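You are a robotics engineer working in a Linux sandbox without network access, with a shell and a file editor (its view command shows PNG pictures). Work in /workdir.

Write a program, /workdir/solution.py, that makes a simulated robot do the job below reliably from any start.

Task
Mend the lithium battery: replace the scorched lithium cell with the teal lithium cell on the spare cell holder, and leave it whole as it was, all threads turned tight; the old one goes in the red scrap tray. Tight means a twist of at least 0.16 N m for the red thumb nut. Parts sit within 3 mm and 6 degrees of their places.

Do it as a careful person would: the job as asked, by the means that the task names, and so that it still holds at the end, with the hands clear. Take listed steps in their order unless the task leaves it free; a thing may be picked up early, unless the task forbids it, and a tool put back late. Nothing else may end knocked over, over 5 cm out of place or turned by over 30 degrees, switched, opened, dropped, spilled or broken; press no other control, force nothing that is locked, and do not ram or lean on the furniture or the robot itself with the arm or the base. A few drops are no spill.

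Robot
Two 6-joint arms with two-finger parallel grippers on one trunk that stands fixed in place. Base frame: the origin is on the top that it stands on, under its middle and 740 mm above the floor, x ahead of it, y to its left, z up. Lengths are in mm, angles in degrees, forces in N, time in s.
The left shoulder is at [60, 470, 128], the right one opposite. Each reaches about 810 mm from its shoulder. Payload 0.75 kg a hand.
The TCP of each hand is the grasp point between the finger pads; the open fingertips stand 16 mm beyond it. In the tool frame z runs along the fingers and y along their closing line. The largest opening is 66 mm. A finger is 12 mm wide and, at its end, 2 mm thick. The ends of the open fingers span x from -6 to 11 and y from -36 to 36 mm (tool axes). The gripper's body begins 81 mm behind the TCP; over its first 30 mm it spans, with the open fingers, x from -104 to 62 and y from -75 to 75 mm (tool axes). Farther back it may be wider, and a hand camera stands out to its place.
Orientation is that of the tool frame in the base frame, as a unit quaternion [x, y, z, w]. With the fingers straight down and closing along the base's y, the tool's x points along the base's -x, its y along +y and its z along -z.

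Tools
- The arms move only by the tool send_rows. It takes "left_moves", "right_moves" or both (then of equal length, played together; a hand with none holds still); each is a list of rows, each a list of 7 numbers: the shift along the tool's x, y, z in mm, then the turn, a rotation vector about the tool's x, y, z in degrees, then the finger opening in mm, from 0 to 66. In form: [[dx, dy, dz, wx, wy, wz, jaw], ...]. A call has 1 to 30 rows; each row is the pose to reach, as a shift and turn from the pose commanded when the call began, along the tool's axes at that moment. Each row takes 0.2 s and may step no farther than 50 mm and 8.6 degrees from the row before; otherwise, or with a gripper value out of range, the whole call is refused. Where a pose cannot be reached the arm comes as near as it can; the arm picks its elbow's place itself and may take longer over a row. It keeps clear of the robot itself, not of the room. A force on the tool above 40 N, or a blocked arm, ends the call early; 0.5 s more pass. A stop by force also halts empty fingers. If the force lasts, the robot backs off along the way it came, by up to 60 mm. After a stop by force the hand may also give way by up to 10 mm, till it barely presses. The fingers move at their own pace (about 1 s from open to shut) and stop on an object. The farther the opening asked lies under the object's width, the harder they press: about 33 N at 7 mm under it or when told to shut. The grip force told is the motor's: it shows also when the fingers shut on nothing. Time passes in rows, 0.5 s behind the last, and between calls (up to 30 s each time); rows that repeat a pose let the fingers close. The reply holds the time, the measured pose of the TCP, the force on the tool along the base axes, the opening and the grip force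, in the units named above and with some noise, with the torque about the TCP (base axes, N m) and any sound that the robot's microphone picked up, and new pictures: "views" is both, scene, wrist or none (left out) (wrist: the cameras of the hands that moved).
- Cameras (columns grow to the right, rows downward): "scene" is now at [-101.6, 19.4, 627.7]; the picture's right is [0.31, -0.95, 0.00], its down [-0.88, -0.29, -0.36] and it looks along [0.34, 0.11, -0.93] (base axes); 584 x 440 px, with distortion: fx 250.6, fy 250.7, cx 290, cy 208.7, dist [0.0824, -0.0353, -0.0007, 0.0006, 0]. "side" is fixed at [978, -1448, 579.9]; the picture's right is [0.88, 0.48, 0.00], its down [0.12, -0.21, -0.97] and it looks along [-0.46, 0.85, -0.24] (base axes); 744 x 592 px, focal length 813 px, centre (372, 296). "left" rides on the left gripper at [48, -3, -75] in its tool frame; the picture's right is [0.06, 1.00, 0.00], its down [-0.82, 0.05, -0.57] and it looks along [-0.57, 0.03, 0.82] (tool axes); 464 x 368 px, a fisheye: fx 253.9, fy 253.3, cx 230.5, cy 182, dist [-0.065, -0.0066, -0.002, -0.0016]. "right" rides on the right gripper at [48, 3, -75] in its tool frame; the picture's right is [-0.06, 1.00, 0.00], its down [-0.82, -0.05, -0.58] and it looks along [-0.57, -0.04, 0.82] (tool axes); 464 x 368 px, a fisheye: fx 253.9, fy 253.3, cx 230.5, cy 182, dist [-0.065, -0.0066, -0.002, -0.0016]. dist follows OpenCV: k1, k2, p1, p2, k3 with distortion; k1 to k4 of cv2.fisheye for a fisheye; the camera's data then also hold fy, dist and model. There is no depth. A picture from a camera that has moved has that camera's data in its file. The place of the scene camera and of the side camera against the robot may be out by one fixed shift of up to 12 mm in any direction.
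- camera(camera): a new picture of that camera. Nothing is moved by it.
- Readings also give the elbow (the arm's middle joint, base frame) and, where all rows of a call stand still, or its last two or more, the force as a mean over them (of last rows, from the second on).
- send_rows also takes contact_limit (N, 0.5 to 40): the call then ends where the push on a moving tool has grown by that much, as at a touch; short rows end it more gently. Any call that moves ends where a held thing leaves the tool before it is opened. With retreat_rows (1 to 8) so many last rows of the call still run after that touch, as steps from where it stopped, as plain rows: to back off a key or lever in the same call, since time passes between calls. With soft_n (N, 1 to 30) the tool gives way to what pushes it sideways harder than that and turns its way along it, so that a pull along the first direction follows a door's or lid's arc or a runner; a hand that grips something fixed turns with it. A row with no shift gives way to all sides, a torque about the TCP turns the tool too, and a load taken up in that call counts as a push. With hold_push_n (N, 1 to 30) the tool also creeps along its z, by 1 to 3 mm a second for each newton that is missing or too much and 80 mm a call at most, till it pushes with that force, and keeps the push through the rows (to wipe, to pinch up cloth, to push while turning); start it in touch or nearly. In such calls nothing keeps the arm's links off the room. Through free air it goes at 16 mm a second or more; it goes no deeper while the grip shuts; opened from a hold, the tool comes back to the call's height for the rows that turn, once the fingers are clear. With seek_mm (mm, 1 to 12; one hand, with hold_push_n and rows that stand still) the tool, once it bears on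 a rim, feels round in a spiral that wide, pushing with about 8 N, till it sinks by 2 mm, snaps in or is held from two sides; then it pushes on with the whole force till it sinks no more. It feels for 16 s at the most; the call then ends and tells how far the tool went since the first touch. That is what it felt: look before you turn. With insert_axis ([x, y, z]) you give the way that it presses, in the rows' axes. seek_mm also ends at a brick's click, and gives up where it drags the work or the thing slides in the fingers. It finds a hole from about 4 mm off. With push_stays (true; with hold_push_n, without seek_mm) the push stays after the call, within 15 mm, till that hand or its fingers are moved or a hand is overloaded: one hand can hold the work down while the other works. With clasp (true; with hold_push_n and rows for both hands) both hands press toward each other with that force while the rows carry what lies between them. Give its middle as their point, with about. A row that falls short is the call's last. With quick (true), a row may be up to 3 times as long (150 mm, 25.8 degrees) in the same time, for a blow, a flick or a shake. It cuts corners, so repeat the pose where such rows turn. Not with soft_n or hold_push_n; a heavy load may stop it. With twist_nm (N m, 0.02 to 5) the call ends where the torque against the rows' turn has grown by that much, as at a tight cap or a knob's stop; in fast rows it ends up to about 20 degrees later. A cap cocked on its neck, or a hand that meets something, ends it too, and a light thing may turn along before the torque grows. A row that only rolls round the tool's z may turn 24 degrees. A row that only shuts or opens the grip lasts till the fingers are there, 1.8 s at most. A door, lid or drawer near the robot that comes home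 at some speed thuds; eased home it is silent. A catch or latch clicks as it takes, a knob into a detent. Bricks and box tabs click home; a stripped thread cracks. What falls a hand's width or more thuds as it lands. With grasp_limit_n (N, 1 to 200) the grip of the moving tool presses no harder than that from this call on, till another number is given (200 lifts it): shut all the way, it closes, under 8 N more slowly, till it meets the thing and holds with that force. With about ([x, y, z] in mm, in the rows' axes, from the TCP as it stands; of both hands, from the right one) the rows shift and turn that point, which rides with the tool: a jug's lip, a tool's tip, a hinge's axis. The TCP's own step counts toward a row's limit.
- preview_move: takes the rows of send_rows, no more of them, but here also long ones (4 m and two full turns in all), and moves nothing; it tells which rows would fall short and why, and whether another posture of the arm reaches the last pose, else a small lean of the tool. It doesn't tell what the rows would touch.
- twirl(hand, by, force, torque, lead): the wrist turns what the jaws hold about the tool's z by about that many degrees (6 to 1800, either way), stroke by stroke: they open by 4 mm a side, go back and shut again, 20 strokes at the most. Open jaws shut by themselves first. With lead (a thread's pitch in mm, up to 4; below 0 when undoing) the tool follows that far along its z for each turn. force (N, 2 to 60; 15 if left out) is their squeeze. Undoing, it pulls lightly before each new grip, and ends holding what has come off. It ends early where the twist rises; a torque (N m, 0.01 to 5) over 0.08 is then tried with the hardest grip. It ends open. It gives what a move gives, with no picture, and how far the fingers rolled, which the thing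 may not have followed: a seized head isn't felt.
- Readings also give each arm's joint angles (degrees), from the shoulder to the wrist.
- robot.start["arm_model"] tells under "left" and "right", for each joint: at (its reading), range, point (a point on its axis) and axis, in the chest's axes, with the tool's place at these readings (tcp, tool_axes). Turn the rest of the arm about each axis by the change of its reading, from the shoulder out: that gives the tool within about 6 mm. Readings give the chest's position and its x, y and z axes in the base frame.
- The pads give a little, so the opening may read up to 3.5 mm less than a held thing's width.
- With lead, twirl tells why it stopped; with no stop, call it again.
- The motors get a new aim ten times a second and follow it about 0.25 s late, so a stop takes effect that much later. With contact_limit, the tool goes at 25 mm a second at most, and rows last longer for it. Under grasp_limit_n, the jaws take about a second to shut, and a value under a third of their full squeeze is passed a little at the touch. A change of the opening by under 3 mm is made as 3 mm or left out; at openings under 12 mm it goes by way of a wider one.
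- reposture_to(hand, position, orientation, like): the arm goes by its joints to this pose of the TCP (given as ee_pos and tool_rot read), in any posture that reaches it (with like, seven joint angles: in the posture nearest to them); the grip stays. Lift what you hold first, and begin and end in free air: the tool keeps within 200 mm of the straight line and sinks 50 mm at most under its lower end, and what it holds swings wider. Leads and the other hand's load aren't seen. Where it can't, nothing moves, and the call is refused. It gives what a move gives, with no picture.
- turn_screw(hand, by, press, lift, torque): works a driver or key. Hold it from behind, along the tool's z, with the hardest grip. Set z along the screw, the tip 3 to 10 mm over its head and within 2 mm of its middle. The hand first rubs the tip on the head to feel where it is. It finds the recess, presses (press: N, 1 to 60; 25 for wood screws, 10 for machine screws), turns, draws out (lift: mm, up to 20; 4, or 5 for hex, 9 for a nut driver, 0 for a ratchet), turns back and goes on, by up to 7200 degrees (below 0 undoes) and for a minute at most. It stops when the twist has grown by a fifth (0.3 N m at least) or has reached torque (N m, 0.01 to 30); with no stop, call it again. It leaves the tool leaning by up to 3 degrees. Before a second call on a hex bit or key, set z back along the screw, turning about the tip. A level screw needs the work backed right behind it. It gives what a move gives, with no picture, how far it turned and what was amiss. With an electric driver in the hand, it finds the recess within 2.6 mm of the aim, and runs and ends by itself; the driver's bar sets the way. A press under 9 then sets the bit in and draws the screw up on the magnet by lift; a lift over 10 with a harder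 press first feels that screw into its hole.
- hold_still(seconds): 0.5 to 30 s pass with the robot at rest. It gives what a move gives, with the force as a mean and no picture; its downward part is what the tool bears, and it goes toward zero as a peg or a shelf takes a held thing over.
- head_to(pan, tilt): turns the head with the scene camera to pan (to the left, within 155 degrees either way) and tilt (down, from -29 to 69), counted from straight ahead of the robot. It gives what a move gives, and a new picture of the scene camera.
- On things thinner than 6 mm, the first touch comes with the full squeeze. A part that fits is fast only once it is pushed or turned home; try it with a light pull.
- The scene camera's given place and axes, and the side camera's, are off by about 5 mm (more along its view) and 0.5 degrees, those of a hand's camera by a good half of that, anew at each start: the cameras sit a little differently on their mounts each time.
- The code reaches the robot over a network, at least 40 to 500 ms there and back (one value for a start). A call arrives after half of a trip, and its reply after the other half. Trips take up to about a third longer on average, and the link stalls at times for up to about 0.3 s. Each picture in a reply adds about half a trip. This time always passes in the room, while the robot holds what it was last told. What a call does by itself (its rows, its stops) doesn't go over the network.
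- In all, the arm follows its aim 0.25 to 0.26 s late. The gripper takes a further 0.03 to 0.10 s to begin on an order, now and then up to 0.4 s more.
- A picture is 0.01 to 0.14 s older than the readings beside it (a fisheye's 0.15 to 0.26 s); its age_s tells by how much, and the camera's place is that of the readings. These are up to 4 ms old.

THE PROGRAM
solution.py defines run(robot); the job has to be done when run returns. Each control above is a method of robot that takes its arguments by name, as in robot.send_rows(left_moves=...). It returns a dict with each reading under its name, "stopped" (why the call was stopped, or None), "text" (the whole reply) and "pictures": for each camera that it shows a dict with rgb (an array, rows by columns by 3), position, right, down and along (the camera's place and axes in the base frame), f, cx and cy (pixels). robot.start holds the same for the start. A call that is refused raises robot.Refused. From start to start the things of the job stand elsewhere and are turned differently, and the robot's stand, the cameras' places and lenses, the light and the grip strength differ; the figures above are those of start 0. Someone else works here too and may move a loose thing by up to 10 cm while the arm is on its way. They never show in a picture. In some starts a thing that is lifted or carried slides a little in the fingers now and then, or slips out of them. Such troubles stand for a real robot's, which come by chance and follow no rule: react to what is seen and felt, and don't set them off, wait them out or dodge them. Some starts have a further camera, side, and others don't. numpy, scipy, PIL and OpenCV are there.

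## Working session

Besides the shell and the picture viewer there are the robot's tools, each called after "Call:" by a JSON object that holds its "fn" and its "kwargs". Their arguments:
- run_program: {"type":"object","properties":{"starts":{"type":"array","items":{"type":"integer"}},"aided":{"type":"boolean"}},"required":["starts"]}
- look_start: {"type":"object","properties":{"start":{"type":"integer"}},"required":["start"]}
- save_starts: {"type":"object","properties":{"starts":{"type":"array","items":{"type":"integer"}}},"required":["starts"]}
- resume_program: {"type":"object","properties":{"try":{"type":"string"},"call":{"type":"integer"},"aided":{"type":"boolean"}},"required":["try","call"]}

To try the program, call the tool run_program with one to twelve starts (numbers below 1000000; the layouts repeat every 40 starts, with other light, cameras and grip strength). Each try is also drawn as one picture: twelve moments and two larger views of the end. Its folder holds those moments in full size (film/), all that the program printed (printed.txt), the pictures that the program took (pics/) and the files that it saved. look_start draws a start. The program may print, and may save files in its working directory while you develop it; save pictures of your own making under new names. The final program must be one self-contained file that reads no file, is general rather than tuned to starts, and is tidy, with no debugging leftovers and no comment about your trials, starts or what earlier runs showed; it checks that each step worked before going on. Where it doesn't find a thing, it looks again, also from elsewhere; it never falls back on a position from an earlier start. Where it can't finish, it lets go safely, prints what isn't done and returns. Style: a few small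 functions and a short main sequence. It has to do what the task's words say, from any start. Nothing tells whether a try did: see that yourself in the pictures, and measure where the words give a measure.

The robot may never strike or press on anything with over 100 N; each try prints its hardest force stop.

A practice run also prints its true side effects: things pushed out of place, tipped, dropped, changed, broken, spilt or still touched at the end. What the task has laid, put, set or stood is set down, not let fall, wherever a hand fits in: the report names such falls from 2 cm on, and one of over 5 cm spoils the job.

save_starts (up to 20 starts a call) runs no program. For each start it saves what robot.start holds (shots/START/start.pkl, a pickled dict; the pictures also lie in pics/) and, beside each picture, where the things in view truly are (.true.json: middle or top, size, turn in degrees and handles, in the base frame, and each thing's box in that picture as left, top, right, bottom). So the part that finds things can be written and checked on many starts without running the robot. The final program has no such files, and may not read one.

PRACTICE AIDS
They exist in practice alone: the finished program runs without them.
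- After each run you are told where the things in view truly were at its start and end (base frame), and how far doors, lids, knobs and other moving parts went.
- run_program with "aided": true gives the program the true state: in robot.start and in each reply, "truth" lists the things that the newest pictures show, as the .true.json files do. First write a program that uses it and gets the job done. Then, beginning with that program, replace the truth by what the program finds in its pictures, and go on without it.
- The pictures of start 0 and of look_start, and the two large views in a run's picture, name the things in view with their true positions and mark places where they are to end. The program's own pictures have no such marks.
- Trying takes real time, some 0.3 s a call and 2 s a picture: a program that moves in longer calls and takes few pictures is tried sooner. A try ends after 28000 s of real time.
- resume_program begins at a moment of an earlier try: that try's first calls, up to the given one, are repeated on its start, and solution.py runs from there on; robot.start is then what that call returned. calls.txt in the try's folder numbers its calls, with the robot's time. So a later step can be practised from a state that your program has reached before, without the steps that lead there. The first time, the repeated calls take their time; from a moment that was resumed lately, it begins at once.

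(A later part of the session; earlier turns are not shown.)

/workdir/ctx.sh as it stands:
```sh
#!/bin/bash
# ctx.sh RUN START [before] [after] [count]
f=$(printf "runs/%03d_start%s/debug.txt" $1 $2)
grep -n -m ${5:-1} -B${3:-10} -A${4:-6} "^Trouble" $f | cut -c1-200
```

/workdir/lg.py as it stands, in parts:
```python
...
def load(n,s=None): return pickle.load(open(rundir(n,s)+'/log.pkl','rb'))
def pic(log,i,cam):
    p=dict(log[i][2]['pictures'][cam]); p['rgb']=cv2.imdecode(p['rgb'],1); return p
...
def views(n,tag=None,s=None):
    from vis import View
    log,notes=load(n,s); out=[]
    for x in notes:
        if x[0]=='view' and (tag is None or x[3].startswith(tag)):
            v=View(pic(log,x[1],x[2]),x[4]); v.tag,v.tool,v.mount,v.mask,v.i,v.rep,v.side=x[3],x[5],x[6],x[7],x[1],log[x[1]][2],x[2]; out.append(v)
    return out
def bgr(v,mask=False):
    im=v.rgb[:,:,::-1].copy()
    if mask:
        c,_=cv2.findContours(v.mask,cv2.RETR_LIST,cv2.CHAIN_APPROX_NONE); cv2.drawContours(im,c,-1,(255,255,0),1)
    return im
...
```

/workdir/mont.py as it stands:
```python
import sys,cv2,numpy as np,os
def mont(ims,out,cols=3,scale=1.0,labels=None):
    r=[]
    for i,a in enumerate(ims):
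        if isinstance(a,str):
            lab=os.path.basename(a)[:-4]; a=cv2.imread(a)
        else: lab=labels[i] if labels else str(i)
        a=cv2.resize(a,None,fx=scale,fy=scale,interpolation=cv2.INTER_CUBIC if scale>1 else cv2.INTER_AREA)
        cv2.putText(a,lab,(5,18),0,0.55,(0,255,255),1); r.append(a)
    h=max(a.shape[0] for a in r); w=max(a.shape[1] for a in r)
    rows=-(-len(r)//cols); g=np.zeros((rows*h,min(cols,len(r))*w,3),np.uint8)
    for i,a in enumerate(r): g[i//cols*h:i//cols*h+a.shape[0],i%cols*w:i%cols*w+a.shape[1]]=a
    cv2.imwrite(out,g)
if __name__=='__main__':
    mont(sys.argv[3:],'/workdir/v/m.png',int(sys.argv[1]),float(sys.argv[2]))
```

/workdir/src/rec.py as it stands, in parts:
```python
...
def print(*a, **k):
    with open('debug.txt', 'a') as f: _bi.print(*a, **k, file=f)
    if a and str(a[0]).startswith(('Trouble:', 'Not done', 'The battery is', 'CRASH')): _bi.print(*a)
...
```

Call:
{"fn": "run_program", "kwargs": {"starts": [65,66,67,71,72,73,74,77,78,79,48,60], "aided": true}}

```text
start 65: the program ran to its end; ended at 1269 s after 464 calls; force stops 0; side effects: none; picture: runs/043_start65/film.png
truly, at the start (base frame, mm): battery base middle [192.0, -96.0, 52.0], turned -41.0 degrees; teal lithium cell middle [168.0, -76.0, 41.0], turned -41.0 degrees; teal lithium cell middle [184.0, -90.0, 41.0], turned -41.0 degrees; teal lithium cell middle [206.0, -249.0, 37.0], turned -85.0 degrees; teal lithium cell middle [216.0, -117.0, 41.0], turned -41.0 degrees; grey battery hood middle [192.0, -96.0, 78.0], turned -41.0 degrees; red thumb nut middle [147.0, -57.0, 102.0], turned -41.0 degrees; red thumb nut middle [237.0, -136.0, 102.0], turned -41.0 degrees; scorched lithium cell middle [200.0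, -103.0, 41.0], turned -41.0 degrees; red scrap tray top [224.0, 193.0, 4.0], turned -84.0 degrees; battery leaflet middle [419.0, -77.0, 133.0], turned -87.0 degrees; red scrap tray middle [224.0, 193.0, 14.0], turned -84.0 degrees; spare cell holder middle [206.0, -249.0, 11.0], turned -85.0 degrees; yellow polishing cloth middle [373.0, 310.0, 18.0], its own corners [[447.0, 290.0, 1.0], [462.0, 374.0, 7.0], [289.0, 288.0, 1.0], [364.0, 185.0, 1.0]], 29% lying open
truly, at the end (base frame, mm): battery base middle [189.0, -100.0, 52.0], turned -42.0 degrees; teal lithium cell middle [166.0, -79.0, 41.0], turned -42.0 degrees; teal lithium cell middle [182.0, -93.0, 41.0], turned -42.0 degrees; teal lithium cell middle [197.0, -106.0, 41.0], turned -6.0 degrees; teal lithium cell middle [213.0, -121.0, 41.0], turned -42.0 degrees; orange cell spacer middle [189.0, -99.0, 70.0], turned -42.0 degrees; blue contact board middle [189.0, -99.0, 82.0], turned -42.0 degrees; grey battery hood middle [189.0, -99.0, 78.0], turned -42.0 degrees; red thumb nut middle [145.0, -60.0, 102.0], turned -132.0 degrees; red thumb nut middle [234.0, -140.0, 102.0], turned -104.0 degrees; scorched lithium cell middle [242.0, 190.0, 13.0], turned 172.0 degrees; red scrap tray top [222.0, 192.0, 4.0], turned -84.0 degrees; spare cell holder middle [206.0, -249.0, 11.0], turned -85.0 degrees; yellow polishing cloth middle [373.0, 310.0, 18.0], its own corners [[447.0, 290.0, 1.0], [462.0, 374.0, 7.0], [289.0, 288.0, 1.0], [364.0, 185.0, 1.0]], 29% lying open; red scrap tray middle [222.0, 192.0, 14.0], turned -84.0 degrees; battery leaflet middle [419.0, -77.0, 133.0], turned -87.0 degrees
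The battery is mended.

start 66: the program ran to its end; ended at 1125 s after 457 calls; force stops 0; side effects: none; picture: runs/043_start66/film.png
truly, at the start (base frame, mm): battery base middle [293.0, -73.0, 52.0], turned -125.0 degrees; teal lithium cell middle [311.0, -47.0, 41.0], turned -125.0 degrees; teal lithium cell middle [299.0, -64.0, 41.0], turned -125.0 degrees; teal lithium cell middle [268.0, -245.0, 37.0], turned -88.0 degrees; teal lithium cell middle [275.0, -99.0, 41.0], turned -125.0 degrees; grey battery hood middle [293.0, -73.0, 78.0], turned -125.0 degrees; red thumb nut middle [328.0, -24.0, 102.0], turned -125.0 degrees; red thumb nut middle [259.0, -122.0, 102.0], turned -125.0 degrees; scorched lithium cell middle [287.0, -81.0, 41.0], turned -125.0 degrees; red scrap tray top [277.0, 186.0, 4.0], turned -94.0 degrees; red scrap tray middle [277.0, 186.0, 14.0], turned -94.0 degrees; battery leaflet middle [499.0, -144.0, 133.0], turned -88.0 degrees; spare cell holder middle [268.0, -245.0, 11.0], turned -88.0 degrees; yellow polishing cloth middle [423.0, 310.0, 18.0], its own corners [[497.0, 290.0, 1.0], [512.0, 374.0, 7.0], [339.0, 288.0, 1.0], [414.0, 185.0, 1.0]], 29% lying open
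truly, at the end (base frame, mm): battery base middle [290.0, -78.0, 52.0], turned -128.0 degrees; teal lithium cell middle [309.0, -53.0, 41.0], turned -128.0 degrees; teal lithium cell middle [296.0, -70.0, 41.0], turned -128.0 degrees; teal lithium cell middle [283.0, -86.0, 41.0], turned -76.0 degrees; teal lithium cell middle [270.0, -102.0, 41.0], turned -128.0 degrees; orange cell spacer middle [290.0, -78.0, 70.0], turned -128.0 degrees; blue contact board middle [290.0, -78.0, 82.0], turned -129.0 degrees; grey battery hood middle [290.0, -78.0, 78.0], turned -129.0 degrees; red thumb nut middle [327.0, -31.0, 102.0], turned 170.0 degrees; red thumb nut middle [252.0, -125.0, 102.0], turned -150.0 degrees; scorched lithium cell middle [282.0, 193.0, 13.0], turned 134.0 degrees; red scrap tray top [277.0, 186.0, 4.0], turned -94.0 degrees; spare cell holder middle [268.0, -246.0, 11.0], turned -88.0 degrees; yellow polishing cloth middle [423.0, 310.0, 18.0], its own corners [[497.0, 290.0, 1.0], [512.0, 374.0, 7.0], [339.0, 288.0, 1.0], [414.0, 185.0, 1.0]], 29% lying open; red scrap tray middle [277.0, 186.0, 14.0], turned -94.0 degrees; battery leaflet middle [499.0, -144.0, 133.0], turned -88.0 degrees
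The battery is mended.

start 67: the program ran to its end; ended at 1049 s after 447 calls; force stops 0; side effects: none; picture: runs/043_start67/film.png
truly, at the start (base frame, mm): battery base middle [159.0, 13.0, 52.0], turned -118.0 degrees; teal lithium cell middle [174.0, 41.0, 41.0], turned -118.0 degrees; teal lithium cell middle [164.0, 22.0, 41.0], turned -118.0 degrees; teal lithium cell middle [202.0, -209.0, 37.0], turned -94.0 degrees; teal lithium cell middle [144.0, -15.0, 41.0], turned -118.0 degrees; grey battery hood middle [159.0, 13.0, 78.0], turned -118.0 degrees; red thumb nut middle [187.0, 66.0, 102.0], turned -118.0 degrees; red thumb nut middle [131.0, -40.0, 102.0], turned -118.0 degrees; scorched lithium cell middle [154.0, 4.0, 41.0], turned -118.0 degrees; red scrap tray top [195.0, 320.0, 4.0], turned -89.0 degrees; battery leaflet middle [357.0, -77.0, 133.0], turned -92.0 degrees; spare cell holder middle [202.0, -209.0, 11.0], turned -94.0 degrees; red scrap tray middle [195.0, 320.0, 14.0], turned -89.0 degrees; yellow polishing cloth middle [373.0, 410.0, 18.0], its own corners [[447.0, 390.0, 1.0], [462.0, 474.0, 7.0], [289.0, 387.0, 1.0], [364.0, 284.0, 1.0]], 29% lying open
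truly, at the end (base frame, mm): battery base middle [158.0, 14.0, 52.0], turned -119.0 degrees; teal lithium cell middle [174.0, 41.0, 41.0], turned -119.0 degrees; teal lithium cell middle [164.0, 23.0, 41.0], turned -119.0 degrees; teal lithium cell middle [153.0, 5.0, 41.0], turned -124.0 degrees; teal lithium cell middle [143.0, -14.0, 41.0], turned -119.0 degrees; grey battery hood middle [158.0, 15.0, 78.0], turned -119.0 degrees; red thumb nut middle [188.0, 66.0, 102.0], turned -150.0 degrees; red thumb nut middle [129.0, -38.0, 102.0], turned -152.0 degrees; scorched lithium cell middle [214.0, 346.0, 13.0], turned 42.0 degrees; red scrap tray top [195.0, 320.0, 4.0], turned -89.0 degrees; red scrap tray middle [195.0, 320.0, 14.0], turned -89.0 degrees; yellow polishing cloth middle [373.0, 410.0, 18.0], its own corners [[447.0, 390.0, 1.0], [462.0, 474.0, 7.0], [289.0, 387.0, 1.0], [364.0, 284.0, 1.0]], 29% lying open; spare cell holder middle [202.0, -209.0, 11.0], turned -94.0 degrees; battery leaflet middle [357.0, -77.0, 133.0], turned -92.0 degrees
Trouble: the spacer is not where it was
The battery is mended.

start 71: the program ran to its end; ended at 1203 s after 466 calls; force stops 0; side effects: none; picture: runs/043_start71/film.png
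truly, at the start (base frame, mm): battery base middle [154.0, 49.0, 52.0], turned -34.0 degrees; teal lithium cell middle [128.0, 67.0, 41.0], turned -34.0 degrees; teal lithium cell middle [146.0, 55.0, 41.0], turned -34.0 degrees; teal lithium cell middle [261.0, -171.0, 33.0], turned 118.0 degrees; teal lithium cell middle [180.0, 31.0, 41.0], turned -34.0 degrees; grey battery hood middle [154.0, 49.0, 78.0], turned -34.0 degrees; red thumb nut middle [105.0, 83.0, 102.0], turned -34.0 degrees; red thumb nut middle [204.0, 15.0, 102.0], turned -34.0 degrees; scorched lithium cell middle [163.0, 43.0, 41.0], turned -34.0 degrees; red scrap tray top [241.0, 231.0, 4.0], turned -77.0 degrees; battery leaflet middle [454.0, 10.0, 133.0], turned -91.0 degrees; red scrap tray middle [241.0, 231.0, 14.0], turned -77.0 degrees; yellow polishing cloth middle [423.0, 360.0, 18.0], its own corners [[497.0, 340.0, 1.0], [512.0, 424.0, 7.0], [339.0, 337.0, 1.0], [414.0, 234.0, 1.0]], 29% lying open; spare cell holder middle [282.0, -255.0, 11.0], turned -82.0 degrees
truly, at the end (base frame, mm): battery base middle [157.0, 54.0, 52.0], turned -36.0 degrees; teal lithium cell middle [132.0, 73.0, 41.0], turned -36.0 degrees; teal lithium cell middle [149.0, 61.0, 41.0], turned -36.0 degrees; teal lithium cell middle [166.0, 48.0, 41.0], turned 18.0 degrees; teal lithium cell middle [183.0, 36.0, 41.0], turned -36.0 degrees; grey battery hood middle [158.0, 54.0, 78.0], turned -36.0 degrees; red thumb nut middle [108.0, 89.0, 102.0], turned -88.0 degrees; red thumb nut middle [206.0, 19.0, 102.0], turned -67.0 degrees; scorched lithium cell middle [242.0, 231.0, 13.0], turned 154.0 degrees; red scrap tray top [241.0, 232.0, 4.0], turned -77.0 degrees; spare cell holder middle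 [282.0, -255.0, 11.0], turned -82.0 degrees; red scrap tray middle [241.0, 232.0, 14.0], turned -77.0 degrees; yellow polishing cloth middle [423.0, 360.0, 18.0], its own corners [[497.0, 340.0, 1.0], [512.0, 424.0, 7.0], [339.0, 337.0, 1.0], [414.0, 234.0, 1.0]], 29% lying open
The battery is mended.

start 72: the program ran to its end; ended at 1111 s after 444 calls; force stops 0; side effects: none; picture: runs/043_start72/film.png
truly, at the start (base frame, mm): battery base middle [187.0, -12.0, 52.0], turned -113.0 degrees; teal lithium cell middle [199.0, 17.0, 41.0], turned -113.0 degrees; teal lithium cell middle [191.0, -2.0, 41.0], turned -113.0 degrees; teal lithium cell middle [213.0, -193.0, 37.0], turned -79.0 degrees; teal lithium cell middle [174.0, -41.0, 41.0], turned -113.0 degrees; grey battery hood middle [187.0, -12.0, 78.0], turned -113.0 degrees; red thumb nut middle [210.0, 43.0, 102.0], turned -113.0 degrees; red thumb nut middle [163.0, -67.0, 102.0], turned -113.0 degrees; scorched lithium cell middle [183.0, -22.0, 41.0], turned -113.0 degrees; red scrap tray top [201.0, 320.0, 4.0], turned -89.0 degrees; battery leaflet middle [371.0, 13.0, 133.0], turned -89.0 degrees; yellow polishing cloth middle [373.0, 410.0, 18.0], its own corners [[447.0, 390.0, 1.0], [462.0, 474.0, 7.0], [289.0, 388.0, 1.0], [364.0, 285.0, 1.0]], 29% lying open; red scrap tray middle [201.0, 320.0, 14.0], turned -89.0 degrees; spare cell holder middle [213.0, -193.0, 11.0], turned -79.0 degrees
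truly, at the end (base frame, mm): battery base middle [186.0, -13.0, 52.0], turned -117.0 degrees; teal lithium cell middle [200.0, 15.0, 41.0], turned -117.0 degrees; teal lithium cell middle [190.0, -4.0, 41.0], turned -117.0 degrees; teal lithium cell middle [181.0, -23.0, 41.0], turned -106.0 degrees; teal lithium cell middle [171.0, -41.0, 41.0], turned -117.0 degrees; grey battery hood middle [186.0, -13.0, 78.0], turned -117.0 degrees; red thumb nut middle [213.0, 40.0, 102.0], turned 167.0 degrees; red thumb nut middle [158.0, -67.0, 102.0], turned 42.0 degrees; scorched lithium cell middle [204.0, 324.0, 13.0], turned -39.0 degrees; red scrap tray top [201.0, 320.0, 4.0], turned -89.0 degrees; red scrap tray middle [201.0, 320.0, 14.0], turned -89.0 degrees; yellow polishing cloth middle [373.0, 410.0, 18.0], its own corners [[447.0, 390.0, 1.0], [462.0, 474.0, 7.0], [289.0, 388.0, 1.0], [364.0, 285.0, 1.0]], 29% lying open; spare cell holder middle [212.0, -194.0, 11.0], turned -79.0 degrees
The battery is mended.

start 73: the program ran to its end; ended at 1109 s after 468 calls; force stops 0; side effects: none; picture: runs/043_start73/film.png
truly, at the start (base frame, mm): battery base middle [181.0, 62.0, 52.0], turned -146.0 degrees; teal lithium cell middle [207.0, 80.0, 41.0], turned -146.0 degrees; teal lithium cell middle [190.0, 68.0, 41.0], turned -146.0 degrees; teal lithium cell middle [271.0, -170.0, 33.0], turned -136.0 degrees; teal lithium cell middle [155.0, 45.0, 41.0], turned -146.0 degrees; grey battery hood middle [181.0, 62.0, 78.0], turned -146.0 degrees; red thumb nut middle [231.0, 96.0, 102.0], turned -146.0 degrees; red thumb nut middle [131.0, 29.0, 102.0], turned -146.0 degrees; scorched lithium cell middle [173.0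, 56.0, 41.0], turned -146.0 degrees; red scrap tray top [261.0, 232.0, 4.0], turned -103.0 degrees; battery leaflet middle [473.0, 14.0, 133.0], turned -93.0 degrees; yellow polishing cloth middle [423.0, 360.0, 18.0], its own corners [[497.0, 340.0, 1.0], [512.0, 424.0, 7.0], [339.0, 337.0, 1.0], [414.0, 234.0, 1.0]], 29% lying open; spare cell holder middle [283.0, -237.0, 11.0], turned -82.0 degrees; red scrap tray middle [261.0, 232.0, 14.0], turned -103.0 degrees
truly, at the end (base frame, mm): battery base middle [182.0, 63.0, 52.0], turned -147.0 degrees; teal lithium cell middle [208.0, 80.0, 41.0], turned -147.0 degrees; teal lithium cell middle [191.0, 69.0, 41.0], turned -147.0 degrees; teal lithium cell middle [173.0, 58.0, 41.0], turned -150.0 degrees; teal lithium cell middle [155.0, 46.0, 41.0], turned -147.0 degrees; grey battery hood middle [182.0, 64.0, 78.0], turned -147.0 degrees; red thumb nut middle [232.0, 96.0, 102.0], turned 146.0 degrees; red thumb nut middle [131.0, 31.0, 102.0], turned 55.0 degrees; scorched lithium cell middle [257.0, 229.0, 13.0], turned 86.0 degrees; red scrap tray top [261.0, 232.0, 4.0], turned -103.0 degrees; spare cell holder middle [283.0, -237.0, 11.0], turned -82.0 degrees; red scrap tray middle [261.0, 232.0, 14.0], turned -103.0 degrees; yellow polishing cloth middle [423.0, 360.0, 18.0], its own corners [[497.0, 340.0, 1.0], [512.0, 424.0, 7.0], [339.0, 337.0, 1.0], [414.0, 234.0, 1.0]], 29% lying open
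Trouble: the spacer is not where it was
The battery is mended.

start 74: the program ran to its end; ended at 1198 s after 515 calls; force stops 1, the hardest at 49 N; side effects: none; picture: runs/043_start74/film.png
truly, at the start (base frame, mm): battery base middle [204.0, 27.0, 52.0], turned -124.0 degrees; teal lithium cell middle [222.0, 53.0, 41.0], turned -124.0 degrees; teal lithium cell middle [210.0, 36.0, 41.0], turned -124.0 degrees; teal lithium cell middle [163.0, -270.0, 33.0], turned 41.0 degrees; teal lithium cell middle [186.0, 1.0, 41.0], turned -124.0 degrees; grey battery hood middle [204.0, 27.0, 78.0], turned -124.0 degrees; red thumb nut middle [238.0, 77.0, 102.0], turned -124.0 degrees; red thumb nut middle [170.0, -22.0, 102.0], turned -124.0 degrees; scorched lithium cell middle [198.0, 19.0, 41.0], turned -124.0 degrees; red scrap tray top [194.0, 254.0, 4.0], turned -93.0 degrees; battery leaflet middle [458.0, -58.0, 133.0], turned -90.0 degrees; red scrap tray middle [194.0, 254.0, 14.0], turned -93.0 degrees; spare cell holder middle [238.0, -248.0, 11.0], turned -72.0 degrees; yellow polishing cloth middle [373.0, 310.0, 18.0], its own corners [[447.0, 290.0, 1.0], [462.0, 374.0, 7.0], [289.0, 288.0, 1.0], [364.0, 185.0, 1.0]], 29% lying open
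truly, at the end (base frame, mm): battery base middle [197.0, 32.0, 52.0], turned -131.0 degrees; teal lithium cell middle [218.0, 56.0, 41.0], turned -131.0 degrees; teal lithium cell middle [204.0, 40.0, 41.0], turned -132.0 degrees; teal lithium cell middle [191.0, 24.0, 41.0], turned 20.0 degrees; teal lithium cell middle [177.0, 9.0, 41.0], turned -131.0 degrees; grey battery hood middle [198.0, 32.0, 78.0], turned -131.0 degrees; red thumb nut middle [237.0, 78.0, 102.0], turned 168.0 degrees; red thumb nut middle [158.0, -13.0, 102.0], turned -55.0 degrees; scorched lithium cell middle [191.0, 256.0, 13.0], turned 37.0 degrees; red scrap tray top [194.0, 254.0, 4.0], turned -93.0 degrees; spare cell holder middle [238.0, -248.0, 11.0], turned -72.0 degrees; red scrap tray middle [194.0, 254.0, 14.0], turned -93.0 degrees; yellow polishing cloth middle [373.0, 310.0, 18.0], its own corners [[447.0, 290.0, 1.0], [462.0, 374.0, 7.0], [289.0, 288.0, 1.0], [364.0, 185.0, 1.0]], 29% lying open
Trouble: the nut is not between the fingers
Trouble: the left hand does not get to [205. 232.  66.]
The battery is mended.

start 77: the program ran to its end; ended at 1052 s after 426 calls; force stops 0; side effects: none; picture: runs/043_start77/film.png
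truly, at the start (base frame, mm): battery base middle [188.0, 37.0, 52.0], turned -55.0 degrees; teal lithium cell middle [170.0, 63.0, 41.0], turned -55.0 degrees; teal lithium cell middle [182.0, 45.0, 41.0], turned -55.0 degrees; teal lithium cell middle [242.0, -129.0, 33.0], turned 93.0 degrees; teal lithium cell middle [206.0, 11.0, 41.0], turned -55.0 degrees; grey battery hood middle [188.0, 37.0, 78.0], turned -55.0 degrees; red thumb nut middle [154.0, 86.0, 102.0], turned -55.0 degrees; red thumb nut middle [222.0, -12.0, 102.0], turned -55.0 degrees; scorched lithium cell middle [194.0, 28.0, 41.0], turned -55.0 degrees; red scrap tray top [213.0, 289.0, 4.0], turned -78.0 degrees; battery leaflet middle [404.0, 63.0, 133.0], turned -86.0 degrees; yellow polishing cloth middle [373.0, 410.0, 18.0], its own corners [[447.0, 390.0, 1.0], [462.0, 474.0, 7.0], [289.0, 387.0, 1.0], [364.0, 284.0, 1.0]], 29% lying open; spare cell holder middle [222.0, -192.0, 11.0], turned -75.0 degrees; red scrap tray middle [213.0, 289.0, 14.0], turned -78.0 degrees
truly, at the end (base frame, mm): battery base middle [188.0, 38.0, 52.0], turned -61.0 degrees; teal lithium cell middle [172.0, 66.0, 41.0], turned -61.0 degrees; teal lithium cell middle [183.0, 47.0, 41.0], turned -61.0 degrees; teal lithium cell middle [192.0, 29.0, 41.0], turned 148.0 degrees; teal lithium cell middle [203.0, 10.0, 41.0], turned -61.0 degrees; grey battery hood middle [188.0, 38.0, 78.0], turned -61.0 degrees; red thumb nut middle [159.0, 91.0, 102.0], turned -77.0 degrees; red thumb nut middle [216.0, -15.0, 102.0], turned -120.0 degrees; scorched lithium cell middle [215.0, 289.0, 13.0], turned 172.0 degrees; red scrap tray top [213.0, 289.0, 4.0], turned -78.0 degrees; red scrap tray middle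 [213.0, 289.0, 14.0], turned -78.0 degrees; yellow polishing cloth middle [373.0, 410.0, 18.0], its own corners [[447.0, 390.0, 1.0], [462.0, 474.0, 7.0], [289.0, 387.0, 1.0], [364.0, 284.0, 1.0]], 29% lying open; spare cell holder middle [222.0, -192.0, 11.0], turned -75.0 degrees; battery leaflet middle [404.0, 63.0, 133.0], turned -86.0 degrees
The battery is mended.

start 78: the program ran to its end; ended at 1219 s after 441 calls; force stops 0; side effects: none; picture: runs/043_start78/film.png
truly, at the start (base frame, mm): battery base middle [142.0, -76.0, 52.0], turned -105.0 degrees; teal lithium cell middle [150.0, -46.0, 41.0], turned -105.0 degrees; teal lithium cell middle [144.0, -66.0, 41.0], turned -105.0 degrees; teal lithium cell middle [269.0, -265.0, 33.0], turned 154.0 degrees; teal lithium cell middle [133.0, -107.0, 41.0], turned -105.0 degrees; grey battery hood middle [142.0, -76.0, 78.0], turned -105.0 degrees; red thumb nut middle [158.0, -18.0, 102.0], turned -105.0 degrees; red thumb nut middle [126.0, -134.0, 102.0], turned -105.0 degrees; scorched lithium cell middle [139.0, -86.0, 41.0], turned -105.0 degrees; red scrap tray top [242.0, 250.0, 4.0], turned -85.0 degrees; battery leaflet middle [416.0, -32.0, 133.0], turned -91.0 degrees; spare cell holder middle [256.0, -216.0, 11.0], turned -101.0 degrees; red scrap tray middle [242.0, 250.0, 14.0], turned -85.0 degrees; yellow polishing cloth middle [423.0, 360.0, 18.0], its own corners [[497.0, 340.0, 1.0], [512.0, 424.0, 7.0], [339.0, 338.0, 1.0], [414.0, 235.0, 1.0]], 29% lying open
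truly, at the end (base frame, mm): battery base middle [142.0, -79.0, 52.0], turned -107.0 degrees; teal lithium cell middle [151.0, -49.0, 41.0], turned -107.0 degrees; teal lithium cell middle [145.0, -69.0, 41.0], turned -107.0 degrees; teal lithium cell middle [139.0, -89.0, 41.0], turned -163.0 degrees; teal lithium cell middle [133.0, -109.0, 41.0], turned -107.0 degrees; orange cell spacer middle [142.0, -79.0, 70.0], turned -107.0 degrees; blue contact board middle [142.0, -79.0, 82.0], turned -107.0 degrees; grey battery hood middle [142.0, -79.0, 78.0], turned -107.0 degrees; red thumb nut middle [159.0, -21.0, 102.0], turned 62.0 degrees; red thumb nut middle [124.0, -136.0, 102.0], turned -170.0 degrees; scorched lithium cell middle [257.0, 235.0, 13.0], turned 148.0 degrees; red scrap tray top [242.0, 250.0, 4.0], turned -85.0 degrees; red scrap tray middle [242.0, 250.0, 14.0], turned -85.0 degrees; spare cell holder middle [256.0, -216.0, 11.0], turned -101.0 degrees; yellow polishing cloth middle [423.0, 360.0, 18.0], its own corners [[497.0, 340.0, 1.0], [512.0, 424.0, 7.0], [339.0, 338.0, 1.0], [414.0, 235.0, 1.0]], 29% lying open
The battery is mended.

start 79: the program ran to its end; ended at 1203 s after 454 calls; force stops 0; side effects: none; picture: runs/043_start79/film.png
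truly, at the start (base frame, mm): battery base middle [180.0, 34.0, 52.0], turned -129.0 degrees; teal lithium cell middle [200.0, 58.0, 41.0], turned -129.0 degrees; teal lithium cell middle [187.0, 42.0, 41.0], turned -129.0 degrees; teal lithium cell middle [163.0, -241.0, 33.0], turned 26.0 degrees; teal lithium cell middle [160.0, 10.0, 41.0], turned -129.0 degrees; grey battery hood middle [180.0, 34.0, 78.0], turned -129.0 degrees; red thumb nut middle [218.0, 81.0, 102.0], turned -129.0 degrees; red thumb nut middle [142.0, -12.0, 102.0], turned -129.0 degrees; scorched lithium cell middle [174.0, 26.0, 41.0], turned -129.0 degrees; red scrap tray top [196.0, 219.0, 4.0], turned -95.0 degrees; battery leaflet middle [447.0, -81.0, 133.0], turned -93.0 degrees; yellow polishing cloth middle [373.0, 310.0, 18.0], its own corners [[447.0, 290.0, 1.0], [462.0, 374.0, 7.0], [289.0, 287.0, 1.0], [364.0, 184.0, 1.0]], 29% lying open; red scrap tray middle [196.0, 219.0, 14.0], turned -95.0 degrees; spare cell holder middle [227.0, -296.0, 11.0], turned -87.0 degrees
truly, at the end (base frame, mm): battery base middle [181.0, 33.0, 52.0], turned -129.0 degrees; teal lithium cell middle [201.0, 58.0, 41.0], turned -129.0 degrees; teal lithium cell middle [188.0, 41.0, 41.0], turned -129.0 degrees; teal lithium cell middle [174.0, 25.0, 41.0], turned 9.0 degrees; teal lithium cell middle [161.0, 9.0, 41.0], turned -129.0 degrees; grey battery hood middle [181.0, 33.0, 78.0], turned -129.0 degrees; red thumb nut middle [219.0, 80.0, 102.0], turned 119.0 degrees; red thumb nut middle [143.0, -13.0, 102.0], turned 7.0 degrees; scorched lithium cell middle [205.0, 215.0, 13.0], turned 137.0 degrees; red scrap tray top [196.0, 219.0, 4.0], turned -95.0 degrees; spare cell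 holder middle [227.0, -296.0, 11.0], turned -87.0 degrees; yellow polishing cloth middle [373.0, 310.0, 18.0], its own corners [[447.0, 290.0, 1.0], [462.0, 374.0, 7.0], [289.0, 287.0, 1.0], [364.0, 184.0, 1.0]], 29% lying open; red scrap tray middle [196.0, 219.0, 14.0], turned -95.0 degrees; battery leaflet middle [447.0, -81.0, 133.0], turned -93.0 degrees
The battery is mended.

start 48: the program ran to its end; ended at 1127 s after 456 calls; force stops 0; side effects: none; picture: runs/043_start48/film.png
truly, at the start (base frame, mm): battery base middle [229.0, 29.0, 52.0], turned -49.0 degrees; teal lithium cell middle [209.0, 52.0, 41.0], turned -49.0 degrees; teal lithium cell middle [223.0, 37.0, 41.0], turned -49.0 degrees; teal lithium cell middle [162.0, -230.0, 33.0], turned -143.0 degrees; teal lithium cell middle [250.0, 5.0, 41.0], turned -49.0 degrees; grey battery hood middle [229.0, 29.0, 78.0], turned -49.0 degrees; red thumb nut middle [190.0, 74.0, 102.0], turned -49.0 degrees; red thumb nut middle [269.0, -16.0, 102.0], turned -49.0 degrees; scorched lithium cell middle [236.0, 21.0, 41.0], turned -49.0 degrees; red scrap tray top [195.0, 208.0, 4.0], turned -92.0 degrees; battery leaflet middle [453.0, -51.0, 133.0], turned -89.0 degrees; red scrap tray middle [195.0, 208.0, 14.0], turned -92.0 degrees; yellow polishing cloth middle [373.0, 310.0, 18.0], its own corners [[447.0, 290.0, 1.0], [462.0, 374.0, 7.0], [289.0, 288.0, 1.0], [364.0, 185.0, 1.0]], 29% lying open; spare cell holder middle [225.0, -255.0, 11.0], turned -115.0 degrees
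truly, at the end (base frame, mm): battery base middle [233.0, 30.0, 52.0], turned -53.0 degrees; teal lithium cell middle [214.0, 55.0, 41.0], turned -53.0 degrees; teal lithium cell middle [227.0, 39.0, 41.0], turned -53.0 degrees; teal lithium cell middle [239.0, 22.0, 41.0], turned -77.0 degrees; teal lithium cell middle [252.0, 5.0, 41.0], turned -52.0 degrees; grey battery hood middle [234.0, 31.0, 78.0], turned -53.0 degrees; red thumb nut middle [197.0, 78.0, 102.0], turned -117.0 degrees; red thumb nut middle [270.0, -17.0, 102.0], turned -171.0 degrees; scorched lithium cell middle [193.0, 209.0, 13.0], turned 58.0 degrees; red scrap tray top [195.0, 208.0, 4.0], turned -92.0 degrees; spare cell holder middle [225.0, -255.0, 11.0], turned -115.0 degrees; yellow polishing cloth middle [373.0, 310.0, 18.0], its own corners [[447.0, 290.0, 1.0], [462.0, 374.0, 7.0], [289.0, 288.0, 1.0], [364.0, 185.0, 1.0]], 29% lying open; red scrap tray middle [195.0, 208.0, 14.0], turned -92.0 degrees
Trouble: the nut is not where it was
The battery is mended.

start 60: the program ran to its end; ended at 674 s after 272 calls; force stops 0; side effects: none; picture: runs/043_start60/film.png
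truly, at the start (base frame, mm): battery base middle [144.0, -8.0, 52.0], turned -117.0 degrees; teal lithium cell middle [158.0, 20.0, 41.0], turned -117.0 degrees; teal lithium cell middle [149.0, 1.0, 41.0], turned -117.0 degrees; teal lithium cell middle [224.0, -352.0, 9.0], turned 21.0 degrees; teal lithium cell middle [130.0, -36.0, 41.0], turned -117.0 degrees; grey battery hood middle [144.0, -8.0, 78.0], turned -117.0 degrees; red thumb nut middle [171.0, 46.0, 102.0], turned -117.0 degrees; red thumb nut middle [117.0, -62.0, 102.0], turned -117.0 degrees; scorched lithium cell middle [140.0, -17.0, 41.0], turned -117.0 degrees; red scrap tray top [200.0, 179.0, 4.0], turned -76.0 degrees; battery leaflet middle [360.0, -172.0, 133.0], turned -86.0 degrees; yellow polishing cloth middle [373.0, 310.0, 18.0], its own corners [[447.0, 290.0, 1.0], [462.0, 374.0, 7.0], [289.0, 287.0, 1.0], [364.0, 184.0, 1.0]], 29% lying open; red scrap tray middle [200.0, 179.0, 14.0], turned -76.0 degrees; spare cell holder middle [207.0, -279.0, 11.0], turned -94.0 degrees
truly, at the end (base frame, mm): battery base middle [145.0, -8.0, 52.0], turned -116.0 degrees; teal lithium cell middle [159.0, 20.0, 41.0], turned -116.0 degrees; teal lithium cell middle [149.0, 2.0, 41.0], turned -116.0 degrees; teal lithium cell middle [187.0, -404.0, 9.0], turned -151.0 degrees; teal lithium cell middle [131.0, -36.0, 41.0], turned -116.0 degrees; orange cell spacer middle [-59.0, -266.0, 7.0], turned -99.0 degrees; blue contact board middle [170.0, -168.0, 9.0], turned -159.0 degrees; grey battery hood middle [25.0, -242.0, 18.0], turned -79.0 degrees; red thumb nut middle [75.0, 238.0, 7.0], turned 149.0 degrees; red thumb nut middle [96.0, -243.0, 7.0], turned 112.0 degrees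; scorched lithium cell middle [202.0, 194.0, 13.0], turned -124.0 degrees; red scrap tray top [200.0, 179.0, 4.0], turned -76.0 degrees; spare cell holder middle [207.0, -279.0, 11.0], turned -94.0 degrees; battery leaflet middle [360.0, -172.0, 133.0], turned -86.0 degrees; yellow polishing cloth middle [373.0, 310.0, 18.0], its own corners [[447.0, 290.0, 1.0], [462.0, 374.0, 7.0], [289.0, 287.0, 1.0], [364.0, 184.0, 1.0]], 29% lying open; red scrap tray middle [200.0, 179.0, 14.0], turned -76.0 degrees
Trouble: the spare cell is not where it was
Trouble: the right hand does not get to [ 189. -397.   32.]
Trouble: the right hand does not get to [ 195. -405.   32.]
Trouble: the right hand does not get to [ 194. -405.   32.]
Trouble: the right hand does not get to [ 189. -397.   32.]
Not done: fit the spare cell, fit the spacer, fit the board, fit the hood, fit the nut, fit the nut
```

```bash
cd /workdir && ./ctx.sh 43 60 8 22 2; echo ======; ./ctx.sh 43 74 8 8 2
```

```text
88-   sight tray 30 tray [-0.6 -0.1  0.3  0.1] 0.92
89-   tray 0.01001001001001001
90-   hold scorched cell [ 0.7  0.3  0.1  0.2 -0.5  0. ] z 55.1 0.93 16.6 px 1.2 true [ 0 -1  1] t55/55
91-   sight tray 30 tray [ 0.3 -0.3  0.   0. ] 0.93
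92-   tray 0.07407407407407407
93-== 8 fit the spare cell call 215 t=554
94-   sight spare cell 25 spare cell [ 0.5  0.  -0.  -0. ] 0.84
95-   sight spare cell 5 spare cell [-1.5 -0.6 -0.   0. ] 0.02
96:Trouble: the spare cell is not where it was
97-   at call 222 t=568
98-scene spare cell [(0.93, array([ 179.8, -395.9,    9. ])), (0.85, array([ 180., -404.,    0.]))]
99-   confirm spare cell [(0.76, 0.23, array([ 190.9, -375.7,   -0. ])), (0.89, 0.97, array([ 174.6, -372. ,    9. ])), (0.3, 0.21, array([ 190.8, -375.7,   -0. ]))] [187.0, -404.0] -3.0 y-151.0 t90
100-   sight spare cell 25 spare cell [ 0.8 -1.3 -0.   0.1] 0.86
101-   sight spare cell 5 spare cell [ 1.1  0.2  0.  -0.5] 0.81
102-   STOP None ["right hand out of reach, approached as far as the arm can: row 5 (row 5: the arm would meet the robot's body; short by 11.0 mm and 0.0 degrees)"]
103:Trouble: the right hand does not get to [ 189. -397.   32.]
104-   at call 239 t=605
105-   sight spare cell 25 spare cell [ 0.2  3.   0.  -0.1] 0.86
106-   sight spare cell 5 spare cell [-0.2 -1.8  0.   0.2] 0.63
107-   STOP None ["right hand out of reach, approached as far as the arm can: row 5 (row 5: the arm would meet the robot's body; short by 9.0 mm and 0.0 degrees)"]
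108-Trouble: the right hand does not get to [ 195. -405.   32.]
109-   at call 250 t=628
110-   sight spare cell 25 spare cell [ 0.2  1.7  0.  -0.2] 0.88
111-   sight spare cell 5 spare cell [-0.4 -1.8  0.   0.1] 0.70
112-   STOP None ["right hand out of reach, approached as far as the arm can: row 5 (row 5: the arm would meet the robot's body; short by 9.0 mm and 0.0 degrees)"]
113-Trouble: the right hand does not get to [ 194. -405.   32.]
114-   at call 260 t=648
115-   sight spare cell 25 spare cell [-0.8 -1.   0.   0.4] 0.83
116-   sight spare cell 5 spare cell [ 1.1 -0.3  0.  -0.3] 0.78
117-   STOP None ["right hand out of reach, approached as far as the arm can: row 5 (row 5: the arm would meet the robot's body; short by 8.0 mm and 0.0 degrees)"]
118-Trouble: the right hand does not get to [ 189. -397.   32.]
119-   at call 270 t=669
120-Not done: fit the spare cell, fit the spacer, fit the board, fit the hood, fit the nut, fit the nut
======
18-scene tray [(0.88, array([204., 260.,   0.]))]
19-   confirm tray [(0.92, 0.93, array([200.1, 248.8,   0.8])), (0.3, 0.93, array([200.1, 248.8,   0.8]))] [194.0, 254.0] 0.0 y-93.0 t0
20-scene spare cell [(0.83, array([ 156., -268.,    0.])), (0.71, array([ 155.1, -263.1,    9. ]))]
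21-   confirm spare cell [(0.55, 0.64, array([ 161.6, -271.3,   -0.1])), (0.3, 0.67, array([ 161.5, -271.3,   -0.1]))] [163.0, -270.0] 0.0 y41.0 t0
22-== 1 take off the nut call 37 t=100
23-   spot nut left [ 88 240   0] 280 28.0 18.0
24-   sight nut 25 battery [-0.6 -2.8  0.  -0.4] 0.90
25-   sight nut 5 battery [-0.  -0.2  0.   0. ] 0.91
26:Trouble: the nut is not between the fingers
27-   at call 47 t=122
28-scene battery [(0.82, array([200.,  28.,   0.]))]
29-   confirm battery [(0.76, 0.98, array([200.3,  24.1,   0. ])), (0.3, 0.98, array([200.2,  24.1,   0.1]))] [198.0, 29.0] 0.0 y-129.0 t0
30-   spot nut left [ 88 240   0] 280 28.0 18.0
31-   sight nut 25 battery [-0.2 -0.1  0.   0. ] 0.88
32-   sight nut 5 battery [-0. -0. -0.  0.] 0.90
33-   off [-0.5  0.2 -0.6] stroke -319 z 95.4 m 0.88 w 22.8 -0.07 z96 rel 0 tilt 0 base [198.0, 29.0] -129
34-   off [-0.8  0.3  0.2] stroke -320 z 95.6 m 0.83 w 22.3 -0.02 z96 rel 40 tilt 0 base [198.0, 29.0] -129
--
90-greens [ 1.1 -0.4  1.2  1.2] 0.52
91-== 7 put it into the tray call 215 t=573
92-   sight scorched cell 25 battery [-0.6 -3.1  0.  -0.4] 0.87
93-   sight scorched cell 5 battery [ 0.1 -0.1 -0.   0.2] 0.82
94-   hold scorched cell [-1.5 -1.  -1.5 -0.1  0.1  0. ] z 54.1 0.56 16.7 px 3.8 true [-1  6  1] t1/0
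95-   sight tray 30 tray [ 0.4  0.2  0.  -0.1] 0.95
96-   tray 0.007007007007007007
97-   STOP stopped in row 13 (left hand): the force on the tool passed its limit at 49 N (the readings are from after the stop); th []
98:Trouble: the left hand does not get to [205. 232.  66.]
99-   at call 229 t=601
100-   spot scorched cell left [172 144   0] 100 28.0 18.0
101-   hold scorched cell [ 0.4  0.7  0.3  0.6 -0.3 -0. ] z 53.8 0.82 16.7 px 1.4 true [-4  7  1] t0/1
102-   sight scorched cell 8 scorched cell [ 0.1 -0.5 -0.9  0. ] 0.80
103-   sight tray 30 tray [-0.2  0.  -0.2  0.1] 0.94
104-   tray 0.0
105-   sight scorched cell 25 scorched cell [ 0.4 -0.2 -0.1  0. ] 0.73
106-   sight scorched cell 5 scorched cell [-0.   0.5 -0.4  0. ] 0.77
```

View /workdir/runs/043_start60/film.png

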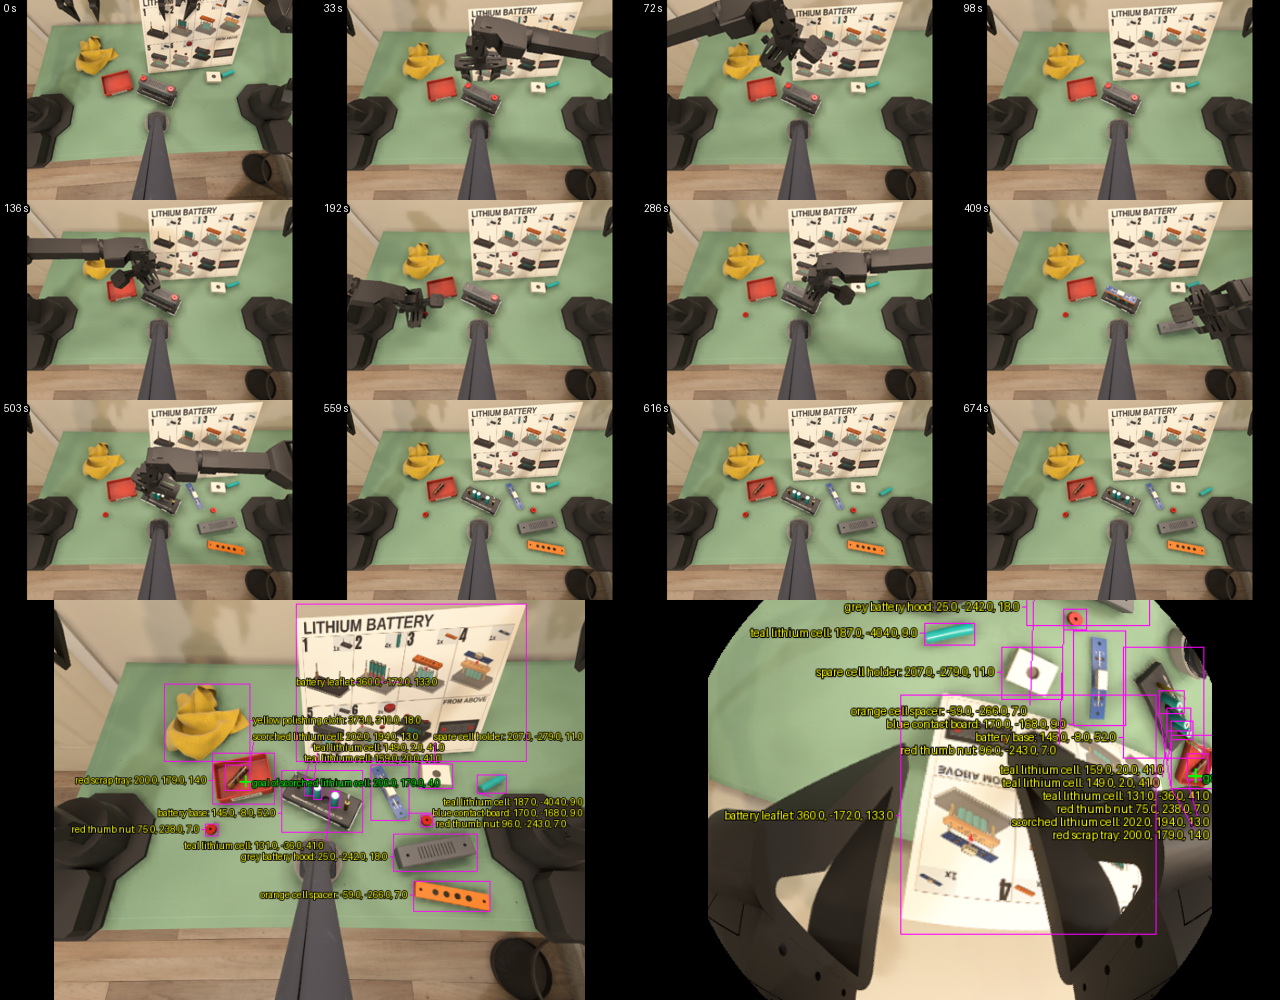

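```bash
cd /workdir && cat tr.py; python3 tr.py 43 74 41 48 base | cut -c1-220; python3 tr.py 43 74 226 231 base,tray,scorched | cut -c1-260; cat show.py
```

```text
import sys
from lg import *
n,s,a,b=map(int,sys.argv[1:5]); keys=sys.argv[5].split(',')
log,notes=load(n,s)
for i in range(a,b):
    nm,k,r=log[i]
    side='left' if 'left_moves' in k else 'right'
    rows=k.get(side+'_moves',[])
    t=[x for x in r.get('truth',[]) if any(q in x['name'] for q in keys) and 'centre' in x]
    print(i,nm[:4],side[0],len(rows),np.array(rows[-1]).round().astype(int) if rows else '', 't%.0f'%r['time'],r[side+'_ee_pos'],r[side+'_width'],'F',np.round(r[side+'_wrist_force']).astype(int),(r['stopped'] or '')[:50],[(x['name'].split()[-1],np.array(x['centre']).astype(int).tolist(),x['yaw'],x['tilt']) for x in t], 'thud' if 'thud' in r['text'] else '')
41 send l 7 [-55  21  30  -1   0  22  66] t111 [258.3, 106.2, 147.4] 66.0 F [-1  1  1]  [('base', [204, 27, 52], -124.0, 0)] 
42 send l 1 [ 0  0  0  0  0  0 66] t112 [258.3, 106.1, 147.4] 66.0 F [0 1 1]  [('base', [204, 27, 52], -124.0, 0)] 
43 send l 4 [-27   5   0   0   0   0  41] t115 [246.9, 81.0, 143.9] 41.0 F [ 2 -2  2]  [('base', [204, 27, 52], -124.0, 0)] 
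44 send l 1 [ 0  0  0  0  0  0 41] t116 [246.8, 81.0, 143.9] 41.0 F [ 1 -2  1]  [('base', [204, 27, 52], -124.0, 0)] 
45 send l 5 [-1 -1 17  0  0  0 41] t119 [245.4, 81.6, 127.3] 41.0 F [ 1 -1  1]  [('base', [204, 27, 52], -124.0, 0)] 
46 send l 5 [-1  0 14  0  0  0 41] t120 [245.8, 81.7, 111.5] 41.0 F [ 2 -7  2]  [('base', [204, 27, 52], -124.0, 0)] 
47 send l 6 [ 0  0  0  0  0 96 41] t122 [248.4, 80.0, 114.4] 41.0 F [ 6 -7  2]  [('base', [189, 36, 57], -129.0, 11)] 
226 send l 11 [ 174 -153    6    1    0  -64    0] t595 [204.7, 256.9, 191.5] 16.7 F [ 0 -2 -2]  [('base', [197, 29, 52], -128.0, 0), ('cell', [196, 249, 172], -64.0, 1), ('tray', [194, 254, 14], -93.0, 0)] 
227 send l 1 [0 0 0 0 0 0 0] t596 [204.7, 257.1, 191.6] 16.7 F [ 1 -1 -3]  [('base', [197, 29, 52], -128.0, 0), ('cell', [196, 249, 172], -64.0, 1), ('tray', [194, 254, 14], -93.0, 0)] 
228 send l 5 [-15  -2   6   0   1  10   0] t598 [207.0, 244.1, 184.7] 16.7 F [-2  4 -5]  [('base', [197, 29, 52], -128.0, 0), ('cell', [198, 236, 165], -74.0, 0), ('tray', [194, 254, 14], -93.0, 0)] 
229 send l 15 [-12  -1 112   4  55   1   0] t601 [217.5, 236.0, 108.5] 16.7 F [ 4 -8  6] stopped in row 13 (left hand): the force on the to [('base', [200, 27, 54], -128.0, 4), ('cell', [203, 245, 87], -75.0, 44), ('tray', [194, 254, 14], -93.0, 0)] 
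230 send l 13 [ 58  -2 -49  -3 -44  -1   0] t604 [215.3, 239.7, 182.3] 16.7 F [ 4 -7  4]  [('base', [197, 29, 52], -128.0, 0), ('cell', [207, 232, 163], -74.0, 1), ('tray', [194, 254, 14], -93.0, 0)] 
import sys
from lg import *
from vis import *
from parts import *
n,s=int(sys.argv[1]),int(sys.argv[2]); tags=sys.argv[3].split(','); sel=eval('np.s_[%s]'%sys.argv[4]) if len(sys.argv)>4 else np.s_[:]
cols=int(sys.argv[5]) if len(sys.argv)>5 else 4; sc=float(sys.argv[6]) if len(sys.argv)>6 else 1
log,notes=load(n,s); V=[v for v in views(n,None,s) if any(v.tag.startswith(t) for t in tags)][sel]; ims=[]
for v in V:
    for x in notes:
        if x[1]==v.i and x[0]=='fit': v.settle(x[2],x[4],0,0,x[7])
        if x[1]==v.i and x[0]=='hold': v.fit(x[2],x[4],v.tool,0,0,[1]*6,x[5])
    ims.append(dots(v,2))
import os
if os.path.exists('v/m.png'): os.remove('v/m.png')
mont(ims,'v/m.png',cols,sc/2,['%d %s'%(v.i,v.tag) for v in V])
```

```bash
cd /workdir && head -18 runs/043_start74/debug.txt | cut -c1-150; python3 - <<'E'
from lg import *
log,notes=load(43,74)
ims=[pic(log,i,'left')['rgb'][:,:,::-1].copy() for i in (42,44,47)]
V=views(43,'stroke',74); ims.append(bgr(V[1]))
mont(ims,'v/m.png',2,1.4,['42','44','47','next'])
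for i in range(44,50): print(i,log[i][2]['left_joint angles'],log[i][2]['left_tool_rot'],[ (t['name'][-9:],t['centre'],t['tilt']) for t in log[i][2]['truth'] if 'nut' in t['name']])
E
```

```text
scene battery [(0.8, array([208.,  28.,   0.]))]
mount left [-2.   0.6  2.4 -0.1 -0.1 -0. ] 1.00
   cal [21.5  2.  -0.9  0.9 -4.3 -4.6] 0.94
   cal [ 0.   0.3 -0.6  0.1  0.1  0. ] 0.95
   cal [-0.3 -2.8 -0.4 -0.5  0.5  0.1] 0.95
   cal [-1.1  0.3 -0.7  0.2  0.2  0.1] 0.80
   cal [-0.1  1.7 -0.6  0.   0.2  0. ] 0.89
left [ 0.1 -0.3  0.2  2.8 -2.6 -3.6 -0.  -0. ] 0.52
mount right [ 1.8 -2.2 -1.9 -0.1  0.2  0.2] 1.00
   cal [ 7.8  0.7 -1.9 -1.8 -0.6 -0.5] 0.91
   cal [-0.6  0.6  0.5  0.1  0.3  0. ] 0.92
   cal [-1.  -0.2  0.6 -0.3  0.4 -0. ] 0.91
   cal [ 0.7  0.3  0.2  0.1 -0.2  0. ] 0.96
   cal [ 0.7 -0.4 -0.9 -0.3 -0.3 -0.1] 0.93
right [-1.3 -0.9  0.8  1.9  0.5 -1.7 -0.1  0. ] 0.49
scene battery [(0.8, array([208.,  28.,   0.]))]
offset [-0.5 -3.1  0. ]
scene tray [(0.88, array([204., 260.,   0.]))]
44 [65.7, 17.3, 0.0, 83.1, -3.1, 82.5, -63.2] [0.903, 0.427, 0.027, -0.025] [('thumb nut', [238.0, 77.0, 102.0], 0), ('thumb nut', [170.0, -22.0, 102.0], 0)]
45 [65.8, 17.8, 0.0, 85.5, -2.9, 79.5, -63.2] [0.904, 0.427, 0.024, -0.024] [('thumb nut', [238.0, 77.0, 102.0], 0), ('thumb nut', [170.0, -22.0, 102.0], 0)]
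46 [65.7, 18.7, 0.0, 87.3, -2.8, 77.0, -63.5] [0.905, 0.423, 0.024, -0.025] [('thumb nut', [238.0, 77.0, 102.0], 0), ('thumb nut', [170.0, -22.0, 102.0], 0)]
47 [65.6, 18.4, 0.0, 87.1, -3.1, 76.6, -159.3] [0.921, -0.388, 0.004, -0.031] [('thumb nut', [219.0, 89.0, 106.0], 11), ('thumb nut', [144.0, -5.0, 106.0], 11)]
48 [65.6, 18.4, 0.0, 87.1, -3.1, 76.7, -159.3] [0.921, -0.387, 0.003, -0.033] [('thumb nut', [218.0, 89.0, 107.0], 12), ('thumb nut', [143.0, -4.0, 107.0], 12)]
49 [65.5, 17.0, 0.0, 80.8, -3.0, 84.7, -159.5] [0.922, -0.385, 0.001, -0.034] [('thumb nut', [235.0, 76.0, 102.0], 0), ('thumb nut', [160.0, -18.0, 102.0], 0)]
```

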